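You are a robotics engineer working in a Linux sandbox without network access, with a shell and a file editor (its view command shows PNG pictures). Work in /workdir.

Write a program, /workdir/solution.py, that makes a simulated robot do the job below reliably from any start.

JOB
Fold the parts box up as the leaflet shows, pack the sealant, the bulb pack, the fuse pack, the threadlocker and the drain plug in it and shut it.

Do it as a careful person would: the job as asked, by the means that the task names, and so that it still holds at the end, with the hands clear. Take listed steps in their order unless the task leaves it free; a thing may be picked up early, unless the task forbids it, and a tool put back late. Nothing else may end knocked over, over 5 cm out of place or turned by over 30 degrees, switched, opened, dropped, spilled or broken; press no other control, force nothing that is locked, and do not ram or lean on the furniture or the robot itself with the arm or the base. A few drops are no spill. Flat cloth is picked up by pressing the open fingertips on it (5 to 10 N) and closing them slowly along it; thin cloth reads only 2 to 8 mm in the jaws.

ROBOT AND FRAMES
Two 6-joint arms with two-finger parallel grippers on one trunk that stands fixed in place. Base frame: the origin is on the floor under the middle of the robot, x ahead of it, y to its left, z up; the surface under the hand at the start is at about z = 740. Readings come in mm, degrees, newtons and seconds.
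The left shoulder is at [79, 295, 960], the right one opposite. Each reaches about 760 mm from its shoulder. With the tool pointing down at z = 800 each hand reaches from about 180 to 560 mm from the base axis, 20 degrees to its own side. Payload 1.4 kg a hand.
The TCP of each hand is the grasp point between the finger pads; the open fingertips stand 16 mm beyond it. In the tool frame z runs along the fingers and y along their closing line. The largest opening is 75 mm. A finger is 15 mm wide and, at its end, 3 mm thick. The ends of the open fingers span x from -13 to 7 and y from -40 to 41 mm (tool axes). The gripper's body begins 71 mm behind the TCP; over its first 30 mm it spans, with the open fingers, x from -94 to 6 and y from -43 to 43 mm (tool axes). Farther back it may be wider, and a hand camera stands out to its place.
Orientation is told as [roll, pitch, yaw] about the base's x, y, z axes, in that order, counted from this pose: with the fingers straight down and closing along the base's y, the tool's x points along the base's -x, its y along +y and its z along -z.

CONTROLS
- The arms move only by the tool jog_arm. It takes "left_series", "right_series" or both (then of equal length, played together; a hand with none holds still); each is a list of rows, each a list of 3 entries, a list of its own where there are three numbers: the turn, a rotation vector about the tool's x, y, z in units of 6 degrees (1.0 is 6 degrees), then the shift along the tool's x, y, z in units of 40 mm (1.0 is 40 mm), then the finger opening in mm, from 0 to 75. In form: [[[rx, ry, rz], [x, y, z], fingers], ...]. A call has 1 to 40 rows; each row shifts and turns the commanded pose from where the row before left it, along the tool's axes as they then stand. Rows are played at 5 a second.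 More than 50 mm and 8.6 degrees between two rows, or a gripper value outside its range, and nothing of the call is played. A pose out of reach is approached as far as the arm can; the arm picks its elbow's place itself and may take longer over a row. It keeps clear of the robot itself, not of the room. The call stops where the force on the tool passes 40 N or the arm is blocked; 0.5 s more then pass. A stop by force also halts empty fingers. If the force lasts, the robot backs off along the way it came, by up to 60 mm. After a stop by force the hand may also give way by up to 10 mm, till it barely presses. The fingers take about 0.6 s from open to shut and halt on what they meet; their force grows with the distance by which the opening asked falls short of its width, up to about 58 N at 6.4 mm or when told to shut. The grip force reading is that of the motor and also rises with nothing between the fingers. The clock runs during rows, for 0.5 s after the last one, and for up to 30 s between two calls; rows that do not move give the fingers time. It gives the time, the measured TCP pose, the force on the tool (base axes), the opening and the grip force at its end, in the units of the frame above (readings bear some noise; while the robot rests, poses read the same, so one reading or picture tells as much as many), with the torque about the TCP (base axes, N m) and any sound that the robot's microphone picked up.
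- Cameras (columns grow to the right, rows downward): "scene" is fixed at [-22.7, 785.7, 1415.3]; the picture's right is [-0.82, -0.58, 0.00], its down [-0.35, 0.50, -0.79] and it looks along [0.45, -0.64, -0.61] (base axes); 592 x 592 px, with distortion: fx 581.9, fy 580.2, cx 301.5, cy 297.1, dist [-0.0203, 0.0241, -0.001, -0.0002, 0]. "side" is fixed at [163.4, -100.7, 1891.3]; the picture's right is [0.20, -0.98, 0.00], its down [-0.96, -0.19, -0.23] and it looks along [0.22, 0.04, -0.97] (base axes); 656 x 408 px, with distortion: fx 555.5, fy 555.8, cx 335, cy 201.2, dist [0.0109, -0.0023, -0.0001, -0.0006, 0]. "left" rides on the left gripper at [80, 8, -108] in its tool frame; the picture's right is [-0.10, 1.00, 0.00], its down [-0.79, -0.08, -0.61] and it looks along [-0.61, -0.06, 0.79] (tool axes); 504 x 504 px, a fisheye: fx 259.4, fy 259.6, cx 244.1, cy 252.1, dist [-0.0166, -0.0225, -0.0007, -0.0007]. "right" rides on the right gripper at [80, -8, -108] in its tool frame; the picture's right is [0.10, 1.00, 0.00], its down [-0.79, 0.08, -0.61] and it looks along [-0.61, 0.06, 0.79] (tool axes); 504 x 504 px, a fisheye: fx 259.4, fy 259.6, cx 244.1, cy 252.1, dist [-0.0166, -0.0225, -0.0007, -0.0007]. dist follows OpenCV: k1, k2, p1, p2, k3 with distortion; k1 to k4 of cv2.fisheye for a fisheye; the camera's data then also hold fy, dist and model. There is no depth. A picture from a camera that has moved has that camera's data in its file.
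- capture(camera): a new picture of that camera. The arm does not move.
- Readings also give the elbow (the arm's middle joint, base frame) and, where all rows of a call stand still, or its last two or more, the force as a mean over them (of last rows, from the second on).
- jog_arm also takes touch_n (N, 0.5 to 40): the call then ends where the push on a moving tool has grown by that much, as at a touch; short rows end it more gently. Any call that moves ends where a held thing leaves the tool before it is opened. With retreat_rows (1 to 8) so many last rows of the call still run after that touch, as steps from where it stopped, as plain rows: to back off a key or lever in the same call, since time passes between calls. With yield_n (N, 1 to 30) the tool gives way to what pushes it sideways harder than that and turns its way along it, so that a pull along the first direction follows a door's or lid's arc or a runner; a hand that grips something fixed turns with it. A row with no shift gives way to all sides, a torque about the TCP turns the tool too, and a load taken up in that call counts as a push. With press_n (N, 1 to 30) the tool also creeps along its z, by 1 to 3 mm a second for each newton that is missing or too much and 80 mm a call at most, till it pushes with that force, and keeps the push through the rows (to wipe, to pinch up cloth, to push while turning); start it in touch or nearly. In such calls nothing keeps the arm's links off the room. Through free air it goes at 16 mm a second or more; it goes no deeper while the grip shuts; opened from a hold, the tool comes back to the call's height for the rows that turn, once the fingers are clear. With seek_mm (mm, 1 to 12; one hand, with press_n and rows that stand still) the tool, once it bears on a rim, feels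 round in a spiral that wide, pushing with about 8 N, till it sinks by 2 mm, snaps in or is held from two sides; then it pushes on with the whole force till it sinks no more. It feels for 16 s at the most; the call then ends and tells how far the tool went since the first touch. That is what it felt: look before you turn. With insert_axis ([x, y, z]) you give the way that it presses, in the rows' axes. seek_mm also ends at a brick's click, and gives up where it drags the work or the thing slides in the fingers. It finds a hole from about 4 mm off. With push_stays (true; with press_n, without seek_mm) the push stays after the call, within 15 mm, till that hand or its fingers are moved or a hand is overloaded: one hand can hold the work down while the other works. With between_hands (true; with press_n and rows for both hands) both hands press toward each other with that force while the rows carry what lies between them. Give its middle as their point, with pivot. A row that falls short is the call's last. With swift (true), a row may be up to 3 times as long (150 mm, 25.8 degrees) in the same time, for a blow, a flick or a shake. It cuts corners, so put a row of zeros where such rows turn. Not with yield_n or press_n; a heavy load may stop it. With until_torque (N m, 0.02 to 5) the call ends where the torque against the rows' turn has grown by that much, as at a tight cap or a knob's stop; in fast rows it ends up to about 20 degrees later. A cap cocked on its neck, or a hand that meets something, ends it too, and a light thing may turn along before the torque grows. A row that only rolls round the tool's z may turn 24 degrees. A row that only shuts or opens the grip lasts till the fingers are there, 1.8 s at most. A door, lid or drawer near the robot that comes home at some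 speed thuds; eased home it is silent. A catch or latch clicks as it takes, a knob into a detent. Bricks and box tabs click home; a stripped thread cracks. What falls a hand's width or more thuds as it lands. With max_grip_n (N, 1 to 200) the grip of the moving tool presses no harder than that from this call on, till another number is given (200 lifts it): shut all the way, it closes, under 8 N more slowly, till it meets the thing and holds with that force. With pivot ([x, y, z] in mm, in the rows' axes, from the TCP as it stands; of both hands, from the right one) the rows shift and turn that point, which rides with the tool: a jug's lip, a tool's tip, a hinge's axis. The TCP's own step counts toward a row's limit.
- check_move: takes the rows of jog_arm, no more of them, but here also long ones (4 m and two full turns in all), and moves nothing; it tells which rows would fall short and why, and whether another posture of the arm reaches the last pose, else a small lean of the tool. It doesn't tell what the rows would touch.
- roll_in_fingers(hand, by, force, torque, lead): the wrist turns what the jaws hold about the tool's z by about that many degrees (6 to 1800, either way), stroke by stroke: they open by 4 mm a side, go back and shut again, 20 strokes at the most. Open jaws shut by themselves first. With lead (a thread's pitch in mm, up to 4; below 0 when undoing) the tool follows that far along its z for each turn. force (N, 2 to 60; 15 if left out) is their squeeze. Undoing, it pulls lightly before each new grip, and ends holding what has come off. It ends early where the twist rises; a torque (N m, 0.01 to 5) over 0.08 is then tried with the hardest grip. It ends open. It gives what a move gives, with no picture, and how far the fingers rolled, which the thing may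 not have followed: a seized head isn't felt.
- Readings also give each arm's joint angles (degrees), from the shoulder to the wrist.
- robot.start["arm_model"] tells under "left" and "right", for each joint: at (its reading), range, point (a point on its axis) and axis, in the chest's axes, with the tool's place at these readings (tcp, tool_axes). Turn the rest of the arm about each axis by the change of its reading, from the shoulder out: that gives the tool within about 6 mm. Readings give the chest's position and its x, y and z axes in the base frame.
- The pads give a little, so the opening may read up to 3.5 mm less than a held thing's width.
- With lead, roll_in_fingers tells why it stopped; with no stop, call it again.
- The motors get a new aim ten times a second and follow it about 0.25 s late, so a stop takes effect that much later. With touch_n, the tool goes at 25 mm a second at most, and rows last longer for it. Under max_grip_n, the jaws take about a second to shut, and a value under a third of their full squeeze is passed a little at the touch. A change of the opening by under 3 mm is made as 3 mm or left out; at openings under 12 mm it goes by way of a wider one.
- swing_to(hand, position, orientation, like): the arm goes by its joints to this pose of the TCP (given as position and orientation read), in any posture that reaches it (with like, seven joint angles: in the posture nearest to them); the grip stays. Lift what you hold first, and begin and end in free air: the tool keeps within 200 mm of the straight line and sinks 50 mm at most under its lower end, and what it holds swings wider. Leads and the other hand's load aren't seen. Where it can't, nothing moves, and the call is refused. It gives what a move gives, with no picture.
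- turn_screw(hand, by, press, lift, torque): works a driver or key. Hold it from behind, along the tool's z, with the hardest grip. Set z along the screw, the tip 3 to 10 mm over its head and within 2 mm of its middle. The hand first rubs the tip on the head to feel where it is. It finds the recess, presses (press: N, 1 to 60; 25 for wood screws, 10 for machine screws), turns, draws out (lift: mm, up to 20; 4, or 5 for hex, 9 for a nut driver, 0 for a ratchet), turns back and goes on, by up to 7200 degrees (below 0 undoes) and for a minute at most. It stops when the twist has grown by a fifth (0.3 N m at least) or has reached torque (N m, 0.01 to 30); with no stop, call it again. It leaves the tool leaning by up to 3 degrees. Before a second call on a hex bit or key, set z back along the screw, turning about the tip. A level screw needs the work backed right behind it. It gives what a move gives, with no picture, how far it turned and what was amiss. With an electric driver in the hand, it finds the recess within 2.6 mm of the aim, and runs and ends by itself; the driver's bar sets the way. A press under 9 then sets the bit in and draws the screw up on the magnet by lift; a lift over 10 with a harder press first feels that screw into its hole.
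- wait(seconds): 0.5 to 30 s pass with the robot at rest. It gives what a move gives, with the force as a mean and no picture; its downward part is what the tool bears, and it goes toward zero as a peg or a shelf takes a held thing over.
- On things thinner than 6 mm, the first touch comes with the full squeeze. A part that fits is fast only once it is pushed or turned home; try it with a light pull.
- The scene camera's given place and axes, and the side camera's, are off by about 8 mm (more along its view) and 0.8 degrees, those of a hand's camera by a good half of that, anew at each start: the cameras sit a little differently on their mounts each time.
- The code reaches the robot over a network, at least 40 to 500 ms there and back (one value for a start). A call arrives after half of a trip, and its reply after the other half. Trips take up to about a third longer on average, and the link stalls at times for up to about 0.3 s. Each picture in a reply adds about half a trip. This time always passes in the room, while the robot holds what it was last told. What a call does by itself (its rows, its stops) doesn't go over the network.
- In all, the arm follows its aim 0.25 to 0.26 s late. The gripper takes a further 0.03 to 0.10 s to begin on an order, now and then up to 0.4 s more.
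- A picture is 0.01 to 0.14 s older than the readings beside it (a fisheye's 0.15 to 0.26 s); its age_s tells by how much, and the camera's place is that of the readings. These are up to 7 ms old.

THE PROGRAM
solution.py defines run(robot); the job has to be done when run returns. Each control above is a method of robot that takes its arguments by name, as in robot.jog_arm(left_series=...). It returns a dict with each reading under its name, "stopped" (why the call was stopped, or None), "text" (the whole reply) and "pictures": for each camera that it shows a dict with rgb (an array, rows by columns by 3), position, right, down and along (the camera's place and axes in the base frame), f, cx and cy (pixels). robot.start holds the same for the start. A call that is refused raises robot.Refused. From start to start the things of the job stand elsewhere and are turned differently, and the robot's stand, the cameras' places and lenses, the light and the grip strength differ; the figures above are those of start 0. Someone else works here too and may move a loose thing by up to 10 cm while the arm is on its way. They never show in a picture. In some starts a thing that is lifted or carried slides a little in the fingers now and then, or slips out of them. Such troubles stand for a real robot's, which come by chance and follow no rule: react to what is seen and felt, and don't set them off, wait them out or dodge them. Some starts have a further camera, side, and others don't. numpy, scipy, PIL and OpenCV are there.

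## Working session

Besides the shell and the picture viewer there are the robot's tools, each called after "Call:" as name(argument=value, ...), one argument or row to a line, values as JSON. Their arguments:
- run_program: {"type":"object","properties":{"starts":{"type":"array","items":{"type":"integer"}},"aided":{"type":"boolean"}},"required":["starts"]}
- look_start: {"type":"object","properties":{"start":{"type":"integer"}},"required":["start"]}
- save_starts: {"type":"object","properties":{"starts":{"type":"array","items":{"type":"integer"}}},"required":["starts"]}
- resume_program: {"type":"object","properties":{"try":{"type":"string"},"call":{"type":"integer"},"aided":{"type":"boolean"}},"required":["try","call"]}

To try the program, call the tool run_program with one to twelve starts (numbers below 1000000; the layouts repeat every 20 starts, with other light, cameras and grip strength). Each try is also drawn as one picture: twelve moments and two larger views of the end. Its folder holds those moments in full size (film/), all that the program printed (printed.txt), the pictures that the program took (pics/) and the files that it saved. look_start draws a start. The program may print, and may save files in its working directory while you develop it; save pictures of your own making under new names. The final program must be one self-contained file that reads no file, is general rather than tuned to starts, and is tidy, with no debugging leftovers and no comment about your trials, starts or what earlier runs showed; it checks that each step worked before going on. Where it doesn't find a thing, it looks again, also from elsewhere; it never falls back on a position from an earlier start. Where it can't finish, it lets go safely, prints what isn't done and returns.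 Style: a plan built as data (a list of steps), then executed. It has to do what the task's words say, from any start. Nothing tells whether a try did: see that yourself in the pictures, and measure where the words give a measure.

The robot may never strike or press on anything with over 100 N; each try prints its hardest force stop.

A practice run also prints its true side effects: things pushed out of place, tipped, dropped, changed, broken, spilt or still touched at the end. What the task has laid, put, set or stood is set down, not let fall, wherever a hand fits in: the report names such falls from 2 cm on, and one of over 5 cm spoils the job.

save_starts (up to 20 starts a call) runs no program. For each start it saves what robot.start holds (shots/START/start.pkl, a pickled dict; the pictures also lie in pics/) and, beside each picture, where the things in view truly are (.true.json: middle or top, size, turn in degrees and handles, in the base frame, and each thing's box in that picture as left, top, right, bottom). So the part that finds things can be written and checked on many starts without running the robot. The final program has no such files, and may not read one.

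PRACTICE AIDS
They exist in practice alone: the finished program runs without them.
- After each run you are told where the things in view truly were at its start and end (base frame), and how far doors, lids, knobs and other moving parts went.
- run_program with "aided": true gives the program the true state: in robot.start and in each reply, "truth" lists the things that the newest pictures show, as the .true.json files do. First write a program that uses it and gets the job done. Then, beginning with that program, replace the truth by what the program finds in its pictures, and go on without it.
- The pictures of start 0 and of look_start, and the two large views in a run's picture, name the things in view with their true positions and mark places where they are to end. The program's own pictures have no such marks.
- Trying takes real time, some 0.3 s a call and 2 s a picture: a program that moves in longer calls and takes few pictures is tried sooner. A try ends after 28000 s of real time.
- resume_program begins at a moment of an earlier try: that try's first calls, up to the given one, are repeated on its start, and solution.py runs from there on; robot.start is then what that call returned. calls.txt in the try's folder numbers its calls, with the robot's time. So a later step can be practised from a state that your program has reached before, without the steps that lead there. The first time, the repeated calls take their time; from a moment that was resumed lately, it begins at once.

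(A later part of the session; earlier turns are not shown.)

```bash
cd /workdir; sed -n 1,260p src/p3_vision.py
```

```text
# ---------------------------------------------------------------- pictures

def camera_pose(picture):
    axes = np.array([picture["right"], picture["down"], picture["along"]], float).T
    return frame(Rotation.from_matrix(axes).as_matrix(), picture["position"])


def unit(vectors):
    return vectors / (np.linalg.norm(vectors, axis=-1, keepdims=True) + 1e-9)


def small_move(values, centre=np.zeros(3)):
    """A shift and a turn about `centre`, from six numbers."""
    R = turn(values[3:])
    return frame(R, centre - R @ centre + values[:3])


class View:
    """A picture, where it was taken from, and the balls of the robot that stand in its way."""

    def __init__(self, picture, pose, balls):
        self.lens, self.pose, self.eye = picture, pose, pose[:3, 3]
        self.balls = balls[np.linalg.norm(balls[:, :3] - self.eye, axis=1) > balls[:, 3] + 22]
        rgb = cv2.GaussianBlur(picture["rgb"].astype(np.float32), (0, 0), 0.6) + 8
        red, green, blue = np.log(rgb).transpose(2, 0, 1)
        self.light, self.warm, self.green = np.log(rgb.mean(axis=2)), red - blue, green - (red + blue) / 2

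    def pixels(self, points):
        x, y, z = np.moveaxis(apply(inverse(self.pose), points), -1, 0)
        k = self.lens["dist"]
        if self.lens["model"] == "fisheye":
            radius = np.hypot(x, y) + 1e-9
            angle = np.minimum(1.5, np.arctan2(radius, z))
            scale = angle * np.polyval([*k[3::-1], 1], angle ** 2) / radius
            u, v = x * scale, y * scale
        else:
            x, y = np.clip([x, y] / np.maximum(z, 1), -2, 2)
            square = x * x + y * y
            scale = np.polyval([k[4], k[1], k[0], 1], square)
            u = x * scale + 2 * k[2] * x * y + k[3] * (square + 2 * x * x)
            v = y * scale + 2 * k[3] * x * y + k[2] * (square + 2 * y * y)
        return np.stack([self.lens["f"] * u + self.lens["cx"], self.lens["fy"] * v + self.lens["cy"]], axis=-1)

    def shows(self, points):
        """Which of the points (n, 3) lie in the picture and are not hidden by the robot."""
        pixels, sight = self.pixels(points), points - self.eye
        far = np.linalg.norm(sight, axis=1)
        shown = ((pixels > 3) & (pixels < vec(*self.light.shape[::-1]) - 4)).all(axis=1)
        shown &= sight @ self.pose[:3, 2] > 0.47 * far
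        sight = sight / far[:, None]
        for *centre, radius in self.balls:
            along = sight @ (centre - self.eye)
            shown &= (along < 0) | (along > far + radius) | (norm(centre - self.eye) ** 2 - along ** 2 > (radius + 3) ** 2)
        return shown & ~self.hidden_by(points, *CHEST_PLATE)

    def hidden_by(self, points, low, high, pose=None):
        """Which of the points lie in or behind a block."""
        eye, points = (self.eye, points) if pose is None else (apply(inverse(pose), each) for each in (self.eye, points))
        first, last = np.sort([(corner - eye) / (points - eye + 1e-9) for corner in (low, high)], axis=0)
        return np.maximum(0, first.max(axis=1)) <= np.minimum(1, last.min(axis=1))

    @staticmethod
    def values(image, pixels):
        flat = pixels.reshape(len(pixels), -1, 2).astype(np.float32)
        return cv2.remap(image, flat, None, cv2.INTER_LINEAR, borderMode=cv2.BORDER_REPLICATE).reshape(pixels.shape[:-1])


# ---------------------------------------------------------------- finding the box by its edges

# How an edge shows: card against grey, a dashed cut, card against card, the dark line of a flat crease.
OUTLINE, FLUTES, SHADE, CREASE = range(4)
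PANEL_NAMES = list(PANELS)
Edges = namedtuple("Edges", "panel point along outward kind")


def rim_pieces(length=9.0):
    """Short pieces of every panel's rim: the panel, the panel joined on there or -1, the middle, the way out."""
    pieces = []
    for index, (name, panel) in enumerate(PANELS.items()):
        kin = [other for other in PANELS if other == panel.parent or PANELS[other].parent == name]
        for a, b in zip(panel.outline, np.roll(panel.outline, -1, axis=0)):
            count, out = int(norm(b - a) / length), unit(vec(b[1] - a[1], a[0] - b[0]))
            out = -out if inside_outline(((a + b) / 2 + 0.5 * out)[None], panel.outline)[0] else out
            for point in (a + (b - a) * (k + 0.5) / count for k in range(count)):
                joined = [other for other in kin if inside_outline((point + out)[None], PANELS[other].outline)[0]]
                pieces.append((index, PANEL_NAMES.index(joined[0]) if joined else -1, *point, CARD / 2, *out, 0))
    pieces = np.array(pieces)
    return pieces[:, 0].astype(int), pieces[:, 1].astype(int), pieces[:, 2:5], pieces[:, 5:]


RIM_PANEL, RIM_JOINED, RIM_POINT, RIM_OUT = rim_pieces()


def placed(frames, panel, points, share=1.0):
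    """Points (share 1) or directions (share 0) of panels, in the base frame."""
    return np.einsum("nij,nj->ni", frames[panel, :3, :3], points) + share * frames[panel, :3, 3]


def first_panel(frames, eye, points, skip=-1):
    """The first panel on the line of sight through each point, or -1, and how far beyond the point it lies."""
    far = np.linalg.norm(points - eye, axis=1)
    found, beyond = np.full(len(points), -1), np.full(len(points), np.inf)
    for index, panel in enumerate(PANELS.values()):
        start = apply(inverse(frames[index]), eye)
        sight = (points - eye) @ frames[index, :3, :3]
        share = (CARD / 2 - start[2]) / (sight[:, 2] + 1e-9)
        hit = start[:2] + share[:, None] * sight[:, :2]
        near = (hit > panel.outline.min(axis=0)).all(axis=1) & (hit < panel.outline.max(axis=0)).all(axis=1)
        near = np.flatnonzero(near & (share > 0) & ((share - 1) * far < beyond) & (index != skip))
        near = near[inside_outline(hit[near], panel.outline)]
        found[near], beyond[near] = index, (share[near] - 1) * far[near]
    return found, beyond


def visible_edges(frames, view):
    """The pieces of rim that the view should show, with the way to the outside of each in the picture."""
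    panel, joined, middle, out = RIM_PANEL, RIM_JOINED, RIM_POINT, RIM_OUT
    along = np.cross(Z, out)
    sight = view.eye - placed(frames, panel, middle)
    far = np.linalg.norm(sight, axis=1)
    facing, above = ((sight * placed(frames, panel, axis, 0)).sum(axis=1) / far for axis in (out, 0 * out + Z))
    face = np.where((facing > 0) == (above > 0), -1, 1)[:, None] * Z
    rim = middle + face * CARD / 2
    across = unit(np.cross(sight, placed(frames, panel, along, 0)))
    across *= np.sign((across * placed(frames, panel, out + face, 0)).sum(axis=1))[:, None]
    points = placed(frames, panel, rim)
    beside, depth = first_panel(frames, view.eye, points + 3.5 * across, panel)
    clear = view.shows(points) & view.shows(points + 4 * across) & (apply(inverse(frames[0]), points)[:, 2] > -6)
    clear &= (first_panel(frames, view.eye, points - 2 * across, panel)[1] > -3) & (depth > -3)
    flat = (joined > panel) & ((frames[panel, :3, 2] * frames[joined, :3, 2]).sum(axis=1) > 0.9)
    kinds = {OUTLINE: beside < 0,
             FLUTES: (joined < 0) & (abs(out[:, 0]) > 0.7) & (facing > 0.45) & (far < 1.7 * view.lens["f"]),
             SHADE: (beside >= 0) & (beside != joined) & (depth > 8) & ((facing < 0.2) | (abs(out[:, 0]) < 0.7)),
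             CREASE: flat & (above > 0.5) & (far < 1.2 * view.lens["f"])}
    picks = [np.flatnonzero(clear & kinds[kind]) for kind in kinds]
    kind, pick = np.repeat(list(kinds), list(map(len, picks))), np.concatenate(picks)
    outward = unit(view.pixels(points[pick] + across[pick]) - view.pixels(points[pick]))
    point = np.choose(kind[:, None], [rim[pick], middle[pick], rim[pick], middle[pick] + Z * CARD / 2])
    return Edges(panel[pick], point, along[pick], outward, kind)


def edge_strength(frames, view, edges, reach):
    """How much the picture looks like each edge, from 0 to 1, at steps of half a pixel across it."""
    centres, along = placed(frames, edges.panel, edges.point), placed(frames, edges.panel, edges.along, 0)
    line = view.pixels(centres[:, None] + np.linspace(-3.6, 3.6, 5)[:, None] * along[:, None])
    offsets = np.arange(-2 * reach - 8, 2 * reach + 9) / 2
    pixels = line[:, :, None] + offsets[:, None] * edges.outward[:, None, None]
    warm, light = view.values(view.warm, pixels).mean(axis=1), view.values(view.light, pixels)
    shade, dashes = light.mean(axis=1), light.std(axis=1)

    def at(profile, *steps):
        return np.mean([np.roll(profile, -step, axis=1)[:, 8:-8] for step in steps], axis=0)

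    strength = np.choose(edges.kind[:, None], [
        (at(warm, -3) - at(warm, 3)) / 0.3, (at(dashes, -1, 0, 1) - 0.02) / 0.1,
        abs(at(shade, -3) - at(shade, 3)) / 0.4, (at(shade, -8, 8) - at(shade, -1, 1)) / 0.12])
    return offsets[8:-8], np.tanh(np.maximum(0, strength))


def edge_score(box, view, reach=2):
    """How many pieces of rim the picture bears out, less a toll for each that it should show."""
    frames = box.frames()
    edges = visible_edges(frames, view)
    if not len(edges.kind):
        return 0.0
    return float((edge_strength(frames, view, edges, reach)[1].max(axis=1) - 0.3).sum())


Fit = namedtuple("Fit", "box doubt scatter found share")


def fit_box(box, view, leeway, reaches=(14, 9, 6, 4, 3)):
    """Moves the box and its creases until its edges lie on those in the picture.

    `leeway` tells how far each of the six pose numbers ("pose") and each named crease may be off. The fit
    holds the moved box, each crease's remaining doubt, the pose's covariance, the count of edges found
    and their share of those sought.
    """
    names = [name for name in leeway if name != "pose"]
    spread = vec(*leeway["pose"], *(leeway[name] for name in names))
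    centre = box.pose[:3, 3]

    def moved(values):
        changes = {name: box.angles[name] + change for name, change in zip(names, values[6:])}
        return Box(small_move(values[:6], centre) @ box.pose, box.angles | changes)

    values = np.zeros(len(spread))
    for reach in reaches:
        frames = moved(values).frames()
        edges = visible_edges(frames, view)
        if (edges.kind < SHADE).sum() < 10:
            return Fit(box, dict(zip(names, spread[6:])), np.diag(spread[:6] ** 2), 0, 0.0)
        offsets, strength = edge_strength(frames, view, edges, reach)
        here = view.pixels(placed(frames, edges.panel, edges.point))
        slopes = np.array([((view.pixels(placed(moved(values + 0.1 * step).frames(), edges.panel, edges.point)) - here)
                            * edges.outward).sum(axis=1) / 0.1 for step in np.eye(len(values))]).T
        inner = strength[:, 1:-1]
        peaks = np.where((inner >= strength[:, :-2]) & (inner > strength[:, 2:]) & (inner > 0.25), inner, 0)
        change, rows = np.zeros(len(values)), np.arange(len(peaks))
        for width in np.geomspace(reach, max(0.7, reach / 5), 8):
            off = offsets[1:-1] - (slopes @ change)[:, None]
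            best = (peaks ** 2 / (1 + (off / width) ** 2)).argmax(axis=1)
            miss = off[rows, best]
            weight = peaks[rows, best] ** 2 / (1 + (miss / width) ** 2) ** 2 * np.where(edges.kind < SHADE, 1, 0.4)
            weight /= max(1.5, width) ** 2
            normal = slopes.T @ (slopes * weight[:, None]) + np.diag(spread ** -2.0)
            change += np.linalg.solve(normal, slopes.T @ (weight * miss) - (values + change) / spread ** 2)
        values += change
    found = (peaks[rows, best] > 0) & (abs(miss) < 1.6)
    scatter = np.linalg.inv(normal)
    doubt = dict(zip(names, np.sqrt(np.diag(scatter))[6:]))
    return Fit(moved(values), doubt, scatter[:6, :6], int(found.sum()), float(found[edges.kind < SHADE].mean()))


def search_crease(box, view, name, low, high):
    """The angle of one crease that the picture bears out best."""
    angles = np.arange(low, high + 1, 2.5)
    scores = [edge_score(Box(box.pose, box.angles | {name: angle}), view) for angle in angles]
    return float(angles[np.argmax(scores)])


def fit_creases(box, view, state):
    """Fits the box to a view. `state` has, for each crease that has changed, its angle or the bounds of that."""
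    box = Box(box.pose, box.angles | {name: np.mean(angles) for name, angles in state.items()})
    sought = [name for name in state if np.ndim(state[name])]
    leeway = {name: 3 for name in box.loose_creases() if name not in state} | dict.fromkeys(sought, 15)
    leeway["pose"] = (12, 12, 1.5, 0.4, 0.4, 2.5)
    box = fit_box(box, view, leeway).box
    for name in sought * min(2, len(sought)):
        box.angles[name] = search_crease(box, view, name, *state[name])
    return fit_box(box, view, leeway, (5, 4, 3))


# ---------------------------------------------------------------- the table seen from above

Ground = namedtuple("Ground", "shown light warm green")


class Grid:
    """Points of the table at even steps, from `low` to `high`."""

    def __init__(self, low, high, step):
        self.step = step
        x, y = np.meshgrid(*(np.arange(a, b, step) for a, b in zip(low, high)), indexing="ij")
        self.points = np.dstack([x, y, np.full(x.shape, TABLE)])

    def laid(self, view, height=0.0):
        """The view laid onto the grid, at that height over the table."""
        points = self.points + height * Z
        shown = view.shows(points.reshape(-1, 3)).reshape(points.shape[:2]) & (unit(points - view.eye)[..., 2] < -0.25)
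        pixels = view.pixels(points)
        return Ground(shown, *(view.values(image, pixels) for image in (view.light, view.warm, view.green)))

    def ground(self, view, height=0.0):
        """The same, with the bare table's shade and colour taken out."""
        shown, *layers = self.laid(view, height)
        return Ground(shown, *(layer - bare for layer, bare in zip(layers, table_colour(view))))

    def stamp(self, shapes, half):
        """A picture of convex shapes (points from the middle, and a value), each drawn over those before."""
```

```bash
cd /workdir; cat dev/dj.py; cat dev/dry2.py; cat src/p4_motion.py
```

```text
"""development wrapper: logs, truth comparison, resume, dry runs"""
from lib import *
import glob,copy,traceback,time,builtins
import lib
NOTES=[]
def note(*a): NOTES.append(' '.join(str(x) for x in a))
def r1(v): return np.round(v).astype(int).tolist() if np.ndim(v) else int(round(v))
class Tap2(Tap):
    def __init__(s,r): super().__init__(r);s.truth={};s.fresh={};s.base=0;s.clock=0
    def __getattr__(s,n):
        def f(**k):
            r=getattr(s.r,n)(**k);s.clock=r.get('clock',s.clock)
            q={a:b for a,b in r.items() if a!='text'}
            if n=='capture':
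                q['pictures']={c:dict(p,rgb=cv2.imencode('.jpg',p['rgb'],[1,97,cv2.IMWRITE_JPEG_SAMPLING_FACTOR,cv2.IMWRITE_JPEG_SAMPLING_FACTOR_444])[1]) for c,p in r['pictures'].items()}
                s.fresh={t['name']:t for t in r.get('truth',[])};s.truth.update(s.fresh)
            fr=[f'{f.name}:{f.lineno}' for f in traceback.extract_stack() if f.name not in('move','travel','f','play','track','<module>')][-1]
            s.log.append((n,dict(k,at=fr,extra=s.extra() if s.extra else None),q))
            if r.get('heard'): note('   SOUND',s.n,r['heard'])
            if r.get('stopped'): note('   STOP',s.n,fr,r['stopped'][:150])
            return r
        return f
    @property
    def n(s): return s.base+len(s.log)-1
def sees(self,view,states,f=Bench.sees_box):
    tap=self.hands.robot;fits=[];fb=lib.fit_creases
    lib.fit_creases=lambda *a,**k:fits.append(fb(*a,**k)) or fits[-1]
    before=Box(self.box.pose,dict(self.box.angles))
    spans={n:v for s in states for n,v in s.items() if np.ndim(v)}
    try: ok=f(self,view,states)
    finally: lib.fit_creases=fb
    if len(fits)>1: note('     scores',[r1(edge_score(x.box,view)) for x in fits]);fits.sort(key=lambda x:edge_score(x.box,view))
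    F=fits[-1];T=Box(self.box.pose);got=truth_into(T,tap.fresh.values());e=F.box.pose[:2,3]-T.pose[:2,3]
    tap.log[-1][1].update(before=before,spans=spans,states=states,after=F.box,ok=ok)
    bad=[n for n in got if n in spans or abs(got[n]-F.box.angles[n])>5 and abs(F.box.angles[n]-before.angles[n])>3]
    if spans or not ok or bad or norm(e)>3.5:
        note(f"  #{tap.n} {'ok' if ok else 'NO'} {F.found}/{F.share:.2f}",*(['e',r1(e)] if norm(e)>2.5 else []),*[f"{short(n)}{F.box.angles[n]:.0f}"+(f"({got[n]:.0f})" if n in got else '')+(f"~{F.doubt[n]:.0f}" if F.doubt.get(n,0)>3 else '') for n in HINGED if n in spans or n in bad])
    return ok
def note_thing(self,name,quality,pose,f=Bench.note_thing):
    tap=self.hands.robot;ok=f(self,name,quality,pose)
    t=tap.truth.get(name);o=f"  #{tap.n} {name[:4]} {quality:.2f}"
    if ok:
        P=self.things[name];o+=f" at {r1(P[:2,3])}"
        if t: o+=f" e{r1(P[:2,3]-apply(frame(rz(t['yaw']),t['centre']),(KINDS[name].grip,0,0))[:2])} {wrapped(heading(P)-t['yaw'],180) if name!='drain plug' else 0:.0f}"
    elif t: o+=f" MISSED {r1(t['centre'])}"
    note(o)
    return ok
class DJ(Job):
    def attempt(s,step):
        tap=s.bench.hands.robot;i=PLAN.index(step)
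        if not isinstance(tap.r,Fake):
            s.bench.hands.robot=None;hold=s.hold;s.hold=[k for k,v in vars(lib).items() if v is hold and k.isupper()][0] if hold else None
            s.states=None;st=pickle.dumps(s);s.bench.hands.robot=tap;s.hold=hold;STATES[tap.n]=(i,st)
        b=s.bench.box
        note(f"[{i}] @{tap.n} t{tap.clock:.0f} {step.title}",*([r1(b.pose[:2,3]),r1(wrapped(heading(b.pose),180))] if b else []))
        ok=super().attempt(step)
        if step.title=='look round' and ok: note('  stand',r1(s.bench.fixtures[0].pose[:2,3]) if s.bench.fixtures[0].pose is not None else None,'edge',s.bench.table_edge,'station',r1(s.folder.station[:2,3]),{n[:4]:r1(p[:2,3]) for n,p in s.bench.things.items()})
        if not ok: note('  FAILED');FAILS.append(i)
        return ok
STATES={};FAILS=[]
def dev_run(robot,stop=None,resume=None,plan=None,finish=True):
    Bench.sees_box=sees;Bench.note_thing=note_thing;tap=Tap2(robot);index=0
    lib.print=lambda *a:note('  !',*a)
    if resume:
        run,call=resume;index,st=pickle.load(open(glob.glob(f'/workdir/runs/{run}')[0]+'/states.pkl','rb'))[call];job=pickle.loads(st);job.bench.hands.robot=tap
        for a in job.bench.arms.values(): a.__dict__.setdefault('adrift',True);a.__dict__.setdefault('shyness',0)
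        if job.packer: job.packer.__dict__.setdefault('strays',{});job.packer.__dict__.setdefault('retakes',dict.fromkeys(KINDS,3))
        job.hold=getattr(lib,job.hold) if job.hold else None;tap.base=call
    else: job=DJ(tap)
    b=job.bench
    tap.extra=lambda:dict(arms={h:{k:getattr(a,k) for k in('sent','aim','lean','errors','read','width','opening','told_camera')} for h,a in b.arms.items()},box=b.box and Box(b.box.pose.copy(),dict(b.box.angles)),things=dict(b.things),fixtures=b.fixtures,edge=b.table_edge)
    left=None
    try:
        left=job.work(PLAN[index:stop]) if plan is None else plan(job)
        if finish: job.finish()
    except Exception: note(traceback.format_exc()[-900:]);print(NOTES[-1])
    finally:
        open('notes.txt','w').write('\n'.join(NOTES)+'\n');pickle.dump((tap.base,tap.log),open('log2.pkl','wb'));pickle.dump(STATES,open('states.pkl','wb'))
        print('fails',FAILS,'left',left and left[0].title,'t',round(tap.clock))
from dj import *
from gr1 import layout
STANDS={17:(516,-9,-2),9:(558,9,13),1:(573,-84,0),3:(585,-123,5),14:(588,126,-1),0:(600,120,14),16:(600,33,-16),5:(636,150,10),4:(657,0,0),18:(699,0,0),2:(708,0,0),10:(717,0,0)}
EDGE={18:288,2:240,5:240,10:240}
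NOM={'wall top':20,'far side':(20,93),'near side':(20,93),'far wing':(20,98),'near wing':(20,98),'flap':(18,67)}
def dry(st,stop=None):
    I=layout(st);r=Fake(st);tap=Tap(r);tap.clock=0;tap.n=0;job=Job(tap);b=job.bench
    def survey():
        t=I['parts box'];P=frame(rz(t['yaw']),[*t['centre'][:2],740])
        if abs(t['yaw'])>90: P=P@np.diag([-1.,1,1,1])
        for a in b.arms.values(): b.go_to(a,*LOOKOUT)
        b.box=Box(P);x,y,w=STANDS.get(st,(720,0,0));b.fixtures=stand_blocks(frame(rz(w),(x,y,740)));b.table_edge=EDGE.get(st,189)
        b.things.update({n:frame(rz(I[n]['yaw']),[*I[n]['centre'][:2],740])@frame(None,KINDS[n].grip*X) for n in KINDS if n in I});checked(b)
    b.survey=survey;b.measure=lambda *a:None;Packer.look_for=lambda *a,**k:None;Packer.holds=lambda *a:True;Packer.lies_well=lambda *a:True
    oc=Packer.carry;od=Packer.draw_nearer
    def carry(s,name,c,goal): print('  carry',name[:4],c.arm.name[0],c.pitch,c.roll,r1(s.things[name][:2,3]),'->',r1(goal[:2,3]));return oc(s,name,c,goal)
    def draw(s,name): a=r1(s.things[name][:2,3]);od(s,name);print('  draw',name[:4],a,r1(s.things[name][:2,3]))
    Packer.carry=carry;Packer.draw_nearer=draw;t=time.time()
    for i,step in enumerate(PLAN[:stop]):
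        try:
            if isinstance(step,Chore):
                if step.how and step.how[0] not in b.things: continue
                getattr(job,step.action)(*step.how)
                if i==1: print('==',st,'station',r1(b.box.pose[:2,3]))
                continue
            if step.action is Folder.lift_lid or 1: job.fold(step)
        except Trouble as e: print('  TROUBLE',i,step.title,e,[(f.name,f.lineno) for f in traceback.extract_tb(e.__traceback__)][2:5]);job.recover()
        if isinstance(step,Chore): continue
        A=b.box.angles;n=step.how.get('name')
        if step.action is Folder.break_crease: A[n]=20
        elif step.action is Folder.fold_over:
            A[n]={'flap':67}.get(n,95)
            if 'side' in n: A[n[:-4]+'front ear']=A[n[:-4]+'back ear']=-40
        elif step.action is Folder.fold_ear: A[f"{step.how['side']} {step.how['end']} ear"]=87
        else: A.update({'raise_front':{'front wall':49,'inner wall':24},'break_wall_top':{'front wall':54,'inner wall':31},'roll_front':LOCKED,'lift_lid':{'back wall':15},'raise_back':{'back wall':41,'lid':10},'shut_lid':{'back wall':88,'lid':92,'flap':90}}.get(step.action.__name__,{}))
    job.finish();Packer.carry=oc;Packer.draw_nearer=od;print('  robot',round(r.t),'cpu',round(time.time()-t))
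if __name__=='__main__':
    for st in sys.argv[1:]: dry(int(st))
# ---------------------------------------------------------------- moving the arms

# A waypoint: the true pose, the opening, the force to put on the work at the tool's point `at`,
# and a set-off of the joints on top of that.
Way = namedtuple("Way", "pose opening force at trim", defaults=(None, (0, 0, 0), fingertip(), 0))
ROW_LIMIT = (48, 8.3)
NO_BALLS = np.zeros((0, 4))
FRICTION = vec(0.27, 0.64, 0.64, 0.5, 0.5, 0.35)        # how far each joint trails its command


def read_pose(reply, name):
    roll, pitch, yaw = reply[name + "_orientation"]
    return frame(rz(yaw) @ ry(pitch) @ rx(roll) @ FINGERS_DOWN, reply[name + "_position"])


class Arm:
    """One arm. Its joints are soft, so each command is set off for friction and for the force wanted."""

    def __init__(self, name, reply):
        self.name, self.side = name, SIDE[name]
        self.told_camera = inverse(read_pose(reply, name)) @ camera_pose(reply["pictures"][name])
        self.usual = joints_for(self.side, frame(FINGERS_DOWN, (345, 295 * self.side, 935)))[0]
        self.set_errors(np.zeros(15))
        self.heading = np.zeros(6)                      # which way each joint last went
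        self.lean = np.zeros(6)                         # joint set-off that makes the force
        self.shyness = 0                                # grows each time the robot stops the arm short of its body
        self.opening = 75.0
        self.load = NO_BALLS                            # balls round what it carries, in the tool frame
        self.note(reply)
        self.sent = read_pose(reply, name)              # the commanded pose, from which the next row starts
        self.adrift = False                             # since a stop, that pose is only roughly known
        self.aim = self.pose

    def set_errors(self, errors):
        """Takes the joints' offsets, the camera's on its mount and the tool's shift in the usual posture."""
        self.errors, self.offsets, self.camera = errors, errors[:6], self.told_camera @ small_move(errors[6:12])
        self.root = errors[12:] + (forward(self.side, self.usual) - forward(self.side, self.usual + self.offsets))[:3, 3]

    def note(self, reply):
        self.read = joints_for(self.side, read_pose(reply, self.name))[0]
        self.force = np.array(reply[self.name + "_contact_force"])
        self.width, self.squeeze = reply[self.name + "_grip_width"], reply[self.name + "_finger_force"]

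    def pose_at(self, q):
        return shifted(forward(self.side, q), self.root)

    def balls_at(self, q, opening):
        return arm_balls(self.side, q, opening) + (*self.root, 0)

    @property
    def pose(self):
        return self.pose_at(self.read + self.offsets)

    def balls(self):
        return self.balls_at(self.read + self.offsets, self.width)

    def room_at_chest(self, q, opening):
        """How far the arm stays from where the robot, going by its own readings, would stop it."""
        balls = arm_balls(self.side, q - self.offsets, opening)
        gripper, rest = np.split(balls, [FINGER_BALL_COUNT + 9])
        gaps = [gap_to_block(gripper, *CHEST_PLATE) - 20, gap_to_block(gripper, *TRUNK) - 19, gap_to_block(rest, *CHEST_PLATE) - 13]
        return min(gaps) - self.shyness

    def off_chest(self, target, opening):
        """The nearest command ahead of this one that the robot does not stop for its chest's sake."""
        for ahead in range(0, 40, 2):
            if self.room_at_chest(joints_for(self.side, shifted(target, ahead * X))[0] + self.offsets, opening) > 0:
                break
        return shifted(target, ahead * X)

    def reach(self, pose):
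        """The true joint angles for a pose, and how far they stay from their ends."""
        return joints_for(self.side, shifted(pose, -self.root))

    def miss(self, way):
        return norm(apply(self.pose, way.at) - apply(way.pose, way.at))

    def joints(self, pose):
        q, margin = self.reach(pose)
        if margin < 0.5:
            raise Trouble(f"the {self.name} arm does not reach {np.round(pose[:3, 3])}")
        return q

    def commands(self, ways, step, rotation):
        """The poses and openings to command along the waypoints; the arm's aim moves on to the last one."""
        aim, lean, opening, heading, last = self.aim, self.lean, self.opening, self.heading, self.sent
        previous, commands = self.reach(aim)[0] + lean, []
        for way in ways:
            torque = jacobian(self.side, self.joints(way.pose), way.at).T @ np.asarray(way.force, float)
            new_lean = np.degrees(torque / JOINT_STIFFNESS) + way.trim
            new_opening = opening if way.opening is None else min(75, way.opening)
            if new_opening > opening and opening == self.opening < self.width - 4:
                opening = max(new_opening, self.width)  # out of a grip the fingers open at once
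            count = max(steps_between(aim, way.pose, step, rotation), math.ceil(abs(new_lean - lean).max() / 2.5))
            for k, pose in enumerate(between(aim, way.pose, count, way.at), 1):
                q = self.joints(pose) + lean + (new_lean - lean) * k / count
                heading = np.clip(heading + (q - previous) / 0.15, -1, 1)
                previous = q
                command = np.clip(q - self.offsets + heading * FRICTION, *(JOINT_RANGE + (1, -1)).T)
                command[2] = max(command[2], ELBOW_BEND + 12)
                fingers = float(opening + (new_opening - opening) * k / count)
                target = self.off_chest(forward(self.side, command), max(fingers, self.width))
                commands += [(part, fingers) for part in between(last, target, steps_between(last, target, *ROW_LIMIT))]
                last = target
            aim, lean, opening = way.pose, new_lean, new_opening
        self.aim, self.lean, self.opening, self.heading = aim, lean, opening, heading
        return commands or [(last, float(opening))]

    def way_back(self, pose, fingers):
        return [(part, float(fingers)) for part in between(self.sent, pose, steps_between(self.sent, pose, 20, 4))]

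    def row(self, pose, fingers):
        move, self.sent = inverse(self.sent) @ pose, pose
        return [(turn_of(move[:3, :3]) / 6).tolist(), (move[:3, 3] / 40).tolist(), fingers]


class Hands:
    """Both arms and the link to the robot."""

    def __init__(self, robot):
        self.robot = robot
        self.arms = {name: Arm(name, robot.start) for name in SIDE}
        self.heard = ""

    def other(self, arm):
        return self.arms["left" if arm.name == "right" else "right"]

    def note(self, reply):
        for arm in self.arms.values():
            arm.note(reply)
        self.heard += str(reply.get("heard") or "")

    def play(self, queues, **options):
        """Plays up to 40 commands an arm. Gives why it was cut short, if it was."""
        series = {arm.name + "_series": [arm.row(*command) for command in queue] for arm, queue in queues.items()}
        try:
            reply = self.robot.jog_arm(**series, **options)
            short = next((str(reply[key]) for key in reply if "out of reach" in key), None)
        except self.robot.Refused as refusal:
            reply, short = self.robot.wait(seconds=0.5), str(refusal)
        self.note(reply)
        halted = list(self.arms.values() if reply["stopped"] else queues if short else ())
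        pressing = {arm: arm.sent for arm in halted if arm not in queues and arm.lean.any()}
        for arm in halted:                              # the robot now aims them at about where they are
            arm.sent, arm.adrift = read_pose(reply, arm.name), True
            if not reply["stopped"]:
                arm.shyness += 2 * ("robot's body" in short)
                self.aim_anew(arm)
        for arm, wanted in pressing.items():
            self.play({arm: arm.way_back(wanted, arm.opening)})
        return reply["stopped"] or short

    def aim_anew(self, arm):
        """Has the robot aim a free arm at just where it is, so that the next rows start from a known pose."""
        reply = self.robot.wait(seconds=0.5)
        with suppress(self.robot.Refused):
            self.note(self.robot.swing_to(hand=arm.name, position=reply[arm.name + "_position"],
                                          orientation=reply[arm.name + "_orientation"]))
            arm.sent, arm.adrift = read_pose(reply, arm.name), False

    def move(self, paths, step=8.0, rotation=5.0, still=0, **options):
        """Takes each arm along its waypoints, `step` mm a row, then stands for `still` rows."""
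        queues = {arm: arm.commands(ways, step, rotation) for arm, ways in paths.items()}
        while any(queues.values()):
            count = max(map(len, queues.values())) + still
            queues, still = {arm: queue + queue[-1:] * (count - len(queue)) for arm, queue in queues.items()}, 0
            why = self.play({arm: queue[:40] for arm, queue in queues.items()}, **options)
            row = re.search(r"row (\d+)", why or "")
            if not why:
                queues = {arm: queue[40:] for arm, queue in queues.items()}
            elif "left the tool" in why and row and not any(len(arm.load) for arm in queues):
                done = int(row[1])
                queues = {arm: arm.way_back(*queue[done - 1]) + queue[done:] for arm, queue in queues.items()}
            else:
                for arm in queues:
                    arm.aim, arm.lean, arm.heading = arm.pose, np.zeros(6), np.zeros(6)
                raise Trouble(f"a move was cut short: {why}")

    def track(self, arm, ways, within=2.5, times=3, trim=0, **options):
        """Goes from waypoint to waypoint and works off what the arm falls short of each; gives the set-off reached."""
        for way in ways:
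            for _ in range(times):
                self.move({arm: [way._replace(trim=trim)]}, **options)
                trim = trim + 0.8 * (arm.joints(way.pose) - arm.read - arm.offsets)
                if arm.miss(way) < within:
                    break
        return trim
```

```bash
cd /workdir; cat dev/ed.py; grep -n "raise_hand\|HINGED\|loose_creases\|\.least\|FLAT" src/*.py | cut -c1-170; sed -n '/def make_room/,/def /p' src/p7_pack.py; grep -n "def in_the_way" -A14 src/p7_pack.py; grep -n "def truth_into" -A22 dev/lib.py; grep -n "def short" -A4 dev/*.py
```

```text
import glob
def sub(part,a,b,n=1):
    p=glob.glob(f'/workdir/src/{part}_*.py')[0] if not part.startswith('/') else part;s=open(p).read()
    assert s.count(a)>=1,(part,a[:60]);assert n is None or s.count(a)==n,(part,s.count(a),a[:60])
    open(p,'w').write(s.replace(a,b))
def cut(part,a,z,b):
    """replaces from a up to (not including) z"""
    p=glob.glob(f'/workdir/src/{part}_*.py')[0] if not part.startswith('/') else part;s=open(p).read()
    i=s.index(a);j=s.index(z,i+1);open(p,'w').write(s[:i]+b+s[j:])
src/p2_box.py:41:HINGED = [name for name in PANELS if name not in ("floor", "wall top")]
src/p2_box.py:42:FLAT = dict.fromkeys(HINGED, 0.0)
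src/p2_box.py:90:        self.angles = angles or dict(FLAT)
src/p2_box.py:100:    def loose_creases(self):
src/p2_box.py:101:        return [name for name in HINGED if abs(self.angles[name]) > 5 and not (self.locked and name in LOCKED)]
src/p3_vision.py:226:    leeway = {name: 3 for name in box.loose_creases() if name not in state} | dict.fromkeys(sought, 15)
src/p6_fold.py:25:    def raise_hand(self, arm, height=70):
src/p6_fold.py:264:        return apply(panel_frames(FLAT | {"front wall": wall, "inner wall": curl})["inner wall"], (0, -141.3 - along, 0))
src/p6_fold.py:292:            crease = apply(panel_frames(FLAT | {"front wall": wall})["front wall"], PANELS["wall top"].hinge + x * X)
src/p6_fold.py:363:        angles = FLAT | {"back wall": wall, "lid": lid, "flap": flap}
src/p8_plan.py:8:    Hold(Folder.press_card, Folder.raise_hand, spot) for spot in ((0, 60), (-15, -124, 45), (0, 235), (0, 135, 30), (0, 158, 38)))
src/p8_plan.py:151:        return all(self.bench.box.angles[name] >= least for name, least in step.least.items())
    def make_room(self):
        """Sets aside what lies in the way of the folding."""
        for _ in range(12):
            self.find_strays()
            if names := self.in_the_way():
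                self.set_aside(max(names, key=lambda name: len(self.picks(name))))

    def misplaced(self, name):
265:    def in_the_way(self):
266-        return [name for name, pose in self.things.items() if not self.box.contains(pose) and self.gap_to_work(name, pose) < 0]
267-
268-    def make_room(self):
269-        """Sets aside what lies in the way of the folding."""
270-        for _ in range(12):
271-            self.find_strays()
272-            if names := self.in_the_way():
273-                self.set_aside(max(names, key=lambda name: len(self.picks(name))))
274-
275-    def misplaced(self, name):
276-        """Whether a packed thing lies in the way of the others, or of the lid's wings and flap."""
277-        kind, pose = KINDS[name], self.things[name]
278-        half = vec(kind.length, kind.width, 0) / 2
279-        x, y, _ = apply(inverse(self.box.pose) @ pose, corners_of(-half, half) - kind.grip * X).T
22:def truth_into(box,truth,pose=True):
23-    got={}
24-    for t in truth:
25-        if t['name']=='parts box' and pose:
26-            box.pose=frame(rz(t['yaw']),[*t['centre'][:2],740])
27-            if abs(t['yaw'])>90: box.pose=box.pose@np.diag([-1.,1,1,1])
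28-        if 'now' in t:
29-            n=t['name'][10:];n=TN.get(n,n)
30-            if box.mirrored: n=n.replace('near','@').replace('far','near').replace('@','far')
31-            got[n]=t['now']
32-    w=got.pop('wall top',None)
33-    if 'inner wall' in got: got['inner wall']+=w if w is not None else np.interp(got['inner wall'],(20,77,88),(0,12,88))
34-    return got
35-class Fake:
36-    fake=True
37-    class Refused(Exception): pass
38-    def __init__(s,i):
39-        s.start=pickle.load(open(f'/workdir/shots/{i}/start.pkl','rb'));s.T={h:read_pose(s.start,h) for h in SIDE};s.g={h:75 for h in SIDE};s.t=0
40-    def rep(s):
41-        r={'stopped':None,'text':'','clock':s.t,'pictures':s.start['pictures'],'truth':[]}
42-        for h in SIDE: r.update({h+'_position':s.T[h][:3,3],h+'_orientation':Rotation.from_matrix(s.T[h][:3,:3]@FINGERS_DOWN).as_euler('xyz',degrees=True),h+'_contact_force':[0,0,0],h+'_grip_width':s.g[h],h+'_finger_force':0})
43-        return r
44-    def jog_arm(s,**k):
dev/lib.py:8:def short(n): return {'far wing':'FWi','near wing':'NWi'}.get(n) or (''.join(w[0] for w in n.split()).upper() if ' ' in n else n)
dev/lib.py-9-CAL0={'left':(vec(0.09,0.68,-0.27,0.5,0.47,-3.48),vec(0.79,-2.75,-4.99,-0.04,-0.21,0.06)),
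dev/lib.py-10-      'right':(vec(0.49,-0.1,0.82,-1.41,1.29,2.83),vec(2.04,3.91,1.78,0.05,0.04,0.1))}
dev/lib.py-11-class Tap:
dev/lib.py-12-    """logs every call"""
```

```bash
cd /workdir; cat src/p7_pack.py; cat dev/lib.py | head -8; cat dev/mk.py
```

```text
# ---------------------------------------------------------------- moving the things

# Each thing's place on the box's floor: x, y and the way its length points.
SLOTS = {"sealant": (-13, 54, 0), "bulb pack": (6, -21, 90), "fuse pack": (-49, -20, 0),
         "threadlocker": (55, 5, 90), "drain plug": (-46, 19, 90)}
WORK_ROOM = corners_of((-190, -310, 0), (190, 430, 0))  # what the hands need round the box, in its frame
PAD = vec(-1, 0, 8)
USUAL_PITCH = 18
Carry = namedtuple("Carry", "arm pitch roll pick place")


class Packer:
    """Picks the things up and sets them down, out of the way or in the box."""

    def __init__(self, bench, station):
        self.bench, self.box, self.things, self.station = bench, bench.box, bench.things, station
        self.strays = {}                                # things to look for, each with the arm to do it
        self.retakes = dict.fromkeys(KINDS, 3)          # how often the fingers may yet go for each thing in the box

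    def slot(self, name):
        x, y, yaw = SLOTS[name]
        return self.box.tool_pose(frame(rz(yaw), (x, y, CARD)))

    def above(self, pose):
        """How high a thing is lifted from there: over the box's walls, if they are near."""
        return 76 if self.box.locked and self.box.gap(vec(*pose[:3, 3], 60)[None]) < 0 else 34

    def over(self, arm, hand, pose):
        """The hand's pose for a last look at a thing before it goes down to it."""
        return shifted(hand, max(self.above(pose) + 15, TABLE + 125 - (hand @ arm.camera)[2, 3]) * Z)

    def opening(self, name, pose):
        return max(KINDS[name].width, KINDS[name].height) + (9 if self.box.contains(pose) else 24)

    # ---- choosing how to hold a thing

    def grip(self, arm, name, pose, pitch, roll):
        """The hand's pose on a thing, from the side that leaves it the most room, and how much that is."""
        kind, opening, idle = KINDS[name], self.opening(name, pose), self.bench.hands.other(arm)
        parked = idle.balls_at(idle.joints(looking(idle, *PARKED)), 14)
        c, s = cos_sin(pitch)
        height = 3.5 + 8 * c + 7 * abs(s) + abs(cos_sin(roll)[1]) * opening / 2

        def ease(hand):
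            least = min(self.bench.leeway(arm, each, opening) for each in (hand, self.over(arm, hand, pose)))
            if least < -20:
                return least
            balls = arm.balls_at(arm.reach(hand)[0], opening)
            gap = min(self.box.gap(balls[:HAND_BALL_COUNT]), self.bench.gap_to_things(balls[:HAND_BALL_COUNT], name))
            return min(least, gap + 6, gap_to_balls(balls, parked) - 25)

        yaws = range(0, 360, 30 if kind.small else 180)
        return max(((ease(hand), hand) for hand in (pose @ hand_pose(height * Z, yaw, pitch, roll, PAD) for yaw in yaws)),
                   key=lambda grip: grip[0])

    def picks(self, name):
        """All ways to pick a thing up: what each costs, the room it leaves, and the beginning of a carry."""
        picks = []
        for arm in self.bench.arms.values():
            for pitch in range(-30, 55, 6):
                for roll in (0, -8, 8):
                    ease, hand = self.grip(arm, name, self.things[name], pitch, roll)
                    cost = abs(pitch - USUAL_PITCH) / 12 + abs(roll) / 2 + (arm.side * hand[1, 3] < 0)
                    picks.append((cost, ease, Carry(arm, pitch, roll, hand, None)))
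        return [pick for pick in picks if pick[1] > 0]

    def best_carry(self, name, picks, goal):
        """The best of the picks with which the thing can also be set down at the goal, or None."""
        best, chosen = -np.inf, None
        for cost, ease, carry in sorted(picks, key=lambda pick: pick[0]):
            if min(8, ease) - cost > best:
                there, hand = self.grip(carry.arm, name, goal, carry.pitch, carry.roll)
                if there > 0 and min(8, ease, there) - cost > best:
                    best, chosen = min(8, ease, there) - cost, carry._replace(place=hand)
        return chosen

    def gap_to_work(self, name, pose):
        """How far a thing lies from where the blank is, will be slid and will be folded."""
        blank = apply(self.box.pose, RIM_POINT * 1.06)
        hull = cv2.convexHull(np.float32(np.vstack([blank, apply(self.station, WORK_ROOM)])[:, :2]))
        corners = apply(pose, corners_of(*thing_block(name, pose)[:2]))
        return min(-cv2.pointPolygonTest(hull, tuple(corner[:2]), True) for corner in corners)

    def balls_of(self, name, pose):
        low, high, _ = thing_block(name, pose)
        ends = [vec(max(0, high[0] - 11), y, 0) for y in (11 - high[1], high[1] - 11)]
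        return carried(np.vstack([beads(end * (-1, 1, 1) + 11 * Z, end + 11 * Z, 5, 11) for end in ends]), pose)

    def parking_places(self, name, lane):
        """Free places off the work and off the lane, handy to pick from, the nearest first."""
        here = self.things[name][:3, 3]
        points = [vec(x, y * side, TABLE) for x in range(int(max(290, self.bench.table_edge + 65)), 570, 15)
                  for y in range(340, 506, 15) for side in (1, -1)]
        for point in sorted(points, key=lambda point: norm(point - here)):
            arm = self.bench.arm_near(frame(None, point))
            for yaw in (0, 25 * arm.side):
                pose = frame(rz(yaw), point)
                balls = self.balls_of(name, pose)
                if (self.gap_to_work(name, pose) > 8 and self.bench.gap_to_things(balls, name) > 26
                        and (lane is None or gap_to_balls(balls, lane) > 26) and self.bench.gap_to_fixtures(balls) > 40
                        and self.grip(arm, name, pose, USUAL_PITCH, 0)[0] > 6):
                    yield pose

    # ---- doing it

    def look_for(self, arm, name, from_here=True):
        """Finds a thing again: from where the hand is, from round its last place, and then all over the table."""
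        bench, here = self.bench, self.things[name][:3, 3]
        if not (from_here and bench.spot(name, [view_of(bench.shoot(arm))], here)
                or bench.spot(name, bench.views_round(arm, here), here) or bench.spot_anywhere(name, bench.tour(SECOND_TOUR))):
            if self.box.contains(self.things[name]):    # it is nowhere else, so it lies hidden among the others
                self.retakes[name] = 0
                self.strays.pop(name, None)
            raise Trouble(f"the {name} is not to be seen")

    def find_strays(self):
        """Looks for the things that may no longer lie where they did."""
        for name, arm in list(self.strays.items()):
            self.look_for(arm, name, from_here=False)
            del self.strays[name]

    def doubt_round(self, arm, name):
        """Notes that a thing, and those on the table round it, have to be looked for."""
        near = [other for other, pose in self.things.items()
                if norm((pose - self.things[name])[:3, 3]) < 160 and not self.box.contains(pose)]
        self.strays.update(dict.fromkeys([name, *near], arm))

    def go_over(self, arm, name, hand):
        """Brings the hand over a thing and looks. Gives the hand's pose on it anew, or None if it has been moved."""
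        known = self.things[name]
        over = Way(self.over(arm, hand, known), self.opening(name, known) + 12)
        self.bench.go_to(self.bench.hands.other(arm), *PARKED)
        self.bench.travel(arm, over, still=2)
        self.look_for(arm, name)
        yaw = 0 if KINDS[name].small else wrapped(heading(self.things[name]) - heading(known), 180)
        self.things[name] = frame(rz(yaw) @ known[:3, :3], self.things[name][:3, 3])
        if norm(self.things[name] - known) > 12 or abs(yaw) > 12:
            return None
        if norm(over.pose - arm.aim) > 1:
            self.bench.travel(arm, over, still=2)
        return self.things[name] @ inverse(known) @ hand

    def lower(self, arm, hand, opening=None):
        """Goes down to a pose in steps, or until the hand meets something. Gives how far above the pose it stays."""
        trim, height = 0, (arm.aim - hand)[2, 3]
        for z in np.linspace(min(60, height - 12), 0, 5):
            trim = self.bench.hands.track(arm, [Way(shifted(hand, z * Z), opening)], within=7, times=2, trim=trim)
            if (arm.pose - arm.aim)[2, 3] > 8 and z < 50:
                break
        return (arm.pose - hand)[2, 3]

    @staticmethod
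    def holds(arm, name):
        kind = KINDS[name]
        return arm.squeeze > 2 and min(kind.width - 9, kind.height - 4) < arm.width < max(kind.width, kind.height) + 6

    def check_grip(self, arm, name):
        if not self.holds(arm, name):
            raise Trouble(f"the {name} is not rightly in the fingers")

    def carry(self, name, carry, goal):
        """Takes the thing to the goal. Tells whether it did: it may not have been where it was thought to be."""
        pick = self.go_over(carry.arm, name, carry.pick)
        if pick is not None:
            try:
                self.pick_and_place(name, carry._replace(pick=pick), goal)
            except Trouble:
                self.doubt_round(carry.arm, name)
                raise
        return pick is not None

    def pick_and_place(self, name, carry, goal):
        bench, arm, pick, start = self.bench, carry.arm, carry.pick, self.things[name]
        self.retakes[name] -= self.box.contains(start)
        if self.lower(arm, pick, self.opening(name, start)) > 8:
            raise Trouble(f"the fingers do not get down beside the {name}")
        bench.move(arm, Way(pick, 0, trim=arm.lean), still=4, max_grip_n=10)
        self.check_grip(arm, name)
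        slack = frame(None, (inverse(pick) @ arm.pose)[:3, 3] * (1, 0, 1))
        arm.load = carried(self.balls_of(name, self.things.pop(name)), inverse(pick))
        try:
            bench.move(arm, Way(shifted(pick, self.above(start) * Z)), step=10)
            self.set_down(arm, name, carry.place @ slack, goal)
        except Trouble:
            if len(arm.load) and self.holds(arm, name):
                self.set_down(arm, name, pick @ slack, start)
            raise
        finally:
            where = arm.pose @ inverse(pick @ slack) @ start
            self.things[name] = frame(rz(heading(where)), (*where[:2, 3], TABLE + CARD * self.box.contains(where)))

    def set_down(self, arm, name, hand, goal):
        """Sets down what the hand holds. Over the box it first looks where that lies."""
        bench, known = self.bench, self.box.pose
        bench.travel(arm, Way(shifted(hand, self.above(goal) * Z)), step=25, still=2)
        if self.box.contains(goal):
            bench.measure(arm)
            hand = self.box.pose @ inverse(known) @ hand
            bench.travel(arm, Way(shifted(hand, self.above(goal) * Z)), step=25)
        self.check_grip(arm, name)
        if self.lower(arm, shifted(hand, -Z)) > 30:
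            raise Trouble(f"the {name} does not go down to its place")
        self.check_grip(arm, name)
        arm.load = NO_BALLS
        bench.move(arm, Way(arm.aim, self.opening(name, goal), trim=arm.lean), still=2, max_grip_n=200)
        bench.move(arm, Way(shifted(hand, (self.above(goal) + 10) * Z)), step=15, still=2)

    def hooks(self, name, yaws):
        """Ways to put the fingertips behind a thing. A hand that is spun onto its side reaches the farthest."""
        pose, kind = self.things[name], KINDS[name]
        leans = [(pitch, 0) for pitch in (18, 30, 40, 46, 0, -20)] + [(pitch, spin) for pitch in (48, 53, 57) for spin in (80, -80)]
        for yaw, (pitch, spin) in itertools.product(yaws, leans):
            opening = 4 if spin else kind.length / 3
            points = (pose[:3, 3] + rz(yaw) @ vec(far, 0, kind.height - 9) for far in itertools.count(10, 2))
            point = next(point for point in points if gap_to_block(
                beads(point - rz(yaw) @ Y * opening / 2, point + rz(yaw) @ Y * opening / 2, 3, 10), *thing_block(name, pose)) > 0)
            hand = hand_pose(point, yaw, pitch, at=HEEL)
            yield yaw, Way(about(point, hand[:3, 2], spin) @ hand, opening)

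    def draw_nearer(self, name):
        """Draws a thing that can't be gripped where it lies over the table."""
        pose, bench = self.things[name], self.bench
        arm = bench.arm_near(pose)
        handy = vec(420, 380 * arm.side, TABLE)

        def lane(shift):
            return np.vstack([self.balls_of(name, shifted(pose, shift * share + 8 * Z)) for share in np.linspace(0.2, 1, 7)])

        def worth(hook, shift):
            poses, balls = (hook.pose, self.over(arm, hook.pose, pose), shifted(hook.pose, shift)), lane(shift)
            room = min(0, bench.gap_to_things(balls, name) - 10, 3 * bench.gap_to_fixtures(balls) - 30, 6 * self.box.gap(balls) - 20)
            reach = min(6, *(bench.leeway(arm, each, hook.opening) for each in poses))
            return 20 * reach + 3 * room - norm(pose[:3, 3] + shift - handy)

        outward = math.degrees(math.atan2(*(pose[:3, 3] - handy)[1::-1]))
        hook, shift = max(((hook, rz(yaw + aside) @ X * -far) for yaw, hook in self.hooks(name, outward + vec(0, -20, 20, -40, 40))
                           for aside in (0, -15, 15) for far in (50, 100, 150)), key=lambda draw: worth(*draw))
        for other in [other for other in self.things if other != name]:
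            if gap_to_block(lane(shift), *thing_block(other, self.things[other])) < 8 and self.park(other, lane(shift)):
                return
        hand = self.go_over(arm, name, hook.pose)
        if hand is not None:
            bench.move(arm, Way(shifted(hand, 30 * Z), hook.opening), step=15, still=1)
            bench.move(arm, Way(hand), Way(hand, None, -1.5 * Z, HEEL), step=5)
            bench.move(arm, Way(shifted(hand, shift), None, unit(shift) - Z, HEEL), step=7)
            bench.move(arm, Way(self.over(arm, arm.aim, pose)), step=12, still=2)
            self.things[name] = shifted(self.things[name], shift - 10 * unit(shift))
            self.doubt_round(arm, name)

    def park(self, name, lane=None):
        """Goes to carry a thing to a parking place. Tells whether there is a way to."""
        picks = self.picks(name)
        for _, place in zip(range(12 * bool(picks)), self.parking_places(name, lane)):
            if carry := self.best_carry(name, picks, place):
                if self.carry(name, carry, place):
                    self.look_for(carry.arm, name)
                return True
        return False

    def set_aside(self, name):
        """Brings a thing a step nearer to a handy place."""
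        if not self.park(name):
            self.draw_nearer(name)

    def in_the_way(self):
        return [name for name, pose in self.things.items() if not self.box.contains(pose) and self.gap_to_work(name, pose) < 0]

    def make_room(self):
        """Sets aside what lies in the way of the folding."""
        for _ in range(12):
            self.find_strays()
            if names := self.in_the_way():
                self.set_aside(max(names, key=lambda name: len(self.picks(name))))

    def misplaced(self, name):
        """Whether a packed thing lies in the way of the others, or of the lid's wings and flap."""
        kind, pose = KINDS[name], self.things[name]
        half = vec(kind.length, kind.width, 0) / 2
        x, y, _ = apply(inverse(self.box.pose) @ pose, corners_of(-half, half) - kind.grip * X).T
        return abs(x).max() > 86 or y.min() < -65 or norm((pose - self.slot(name))[:2, 3]) > (30 if kind.small else 13)

    def lies_well(self, arm, name):
        """Looks at the box and at a thing that has been set down in it; from more sides if it seems misplaced."""
        self.bench.measure(arm)
        laid = self.things[name]
        self.bench.spot(name, [view_of(self.bench.shoot(arm))], laid[:3, 3], 90)
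        if self.misplaced(name):
            self.things[name] = laid
            self.bench.spot(name, self.bench.views_round(arm, laid[:3, 3]), laid[:3, 3], 90)
        return not self.misplaced(name)

    def pack(self, name):
        """Sets a thing down at its place in the box, and puts it right if need be."""
        for _ in range(10):
            self.find_strays()
            inside = self.box.contains(self.things[name])
            carry = (not inside or self.retakes[name] > 0) and self.best_carry(name, self.picks(name), self.slot(name))
            if carry:
                if self.carry(name, carry, self.slot(name)) and self.lies_well(carry.arm, name):
                    return
            elif inside:
                print(f"The {name} is in the box, though not at the place meant for it.")
                return
            else:
                self.set_aside(name)
        raise Trouble(f"the {name} does not come into the box")


import sys,pickle,json,os
sys.path.insert(0,'/workdir/dev')
import mk
open('/tmp/all_%d.py'%os.getpid(),'w').write(mk.source())
exec(compile(mk.source(),'/tmp/all_%d.py'%os.getpid(),'exec'))
np.set_printoptions(precision=1,suppress=True,linewidth=200)
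TN={'left side':'near side','right side':'far side','left front ear':'near front ear','right front ear':'far front ear','left back ear':'near back ear','right back ear':'far back ear','left lid wing':'near wing','right lid wing':'far wing','lid flap':'flap'}
def short(n): return {'far wing':'FWi','near wing':'NWi'}.get(n) or (''.join(w[0] for w in n.split()).upper() if ' ' in n else n)
import glob
def source(): return ''.join(open(f).read() for f in sorted(glob.glob('/workdir/src/p*.py')))
```

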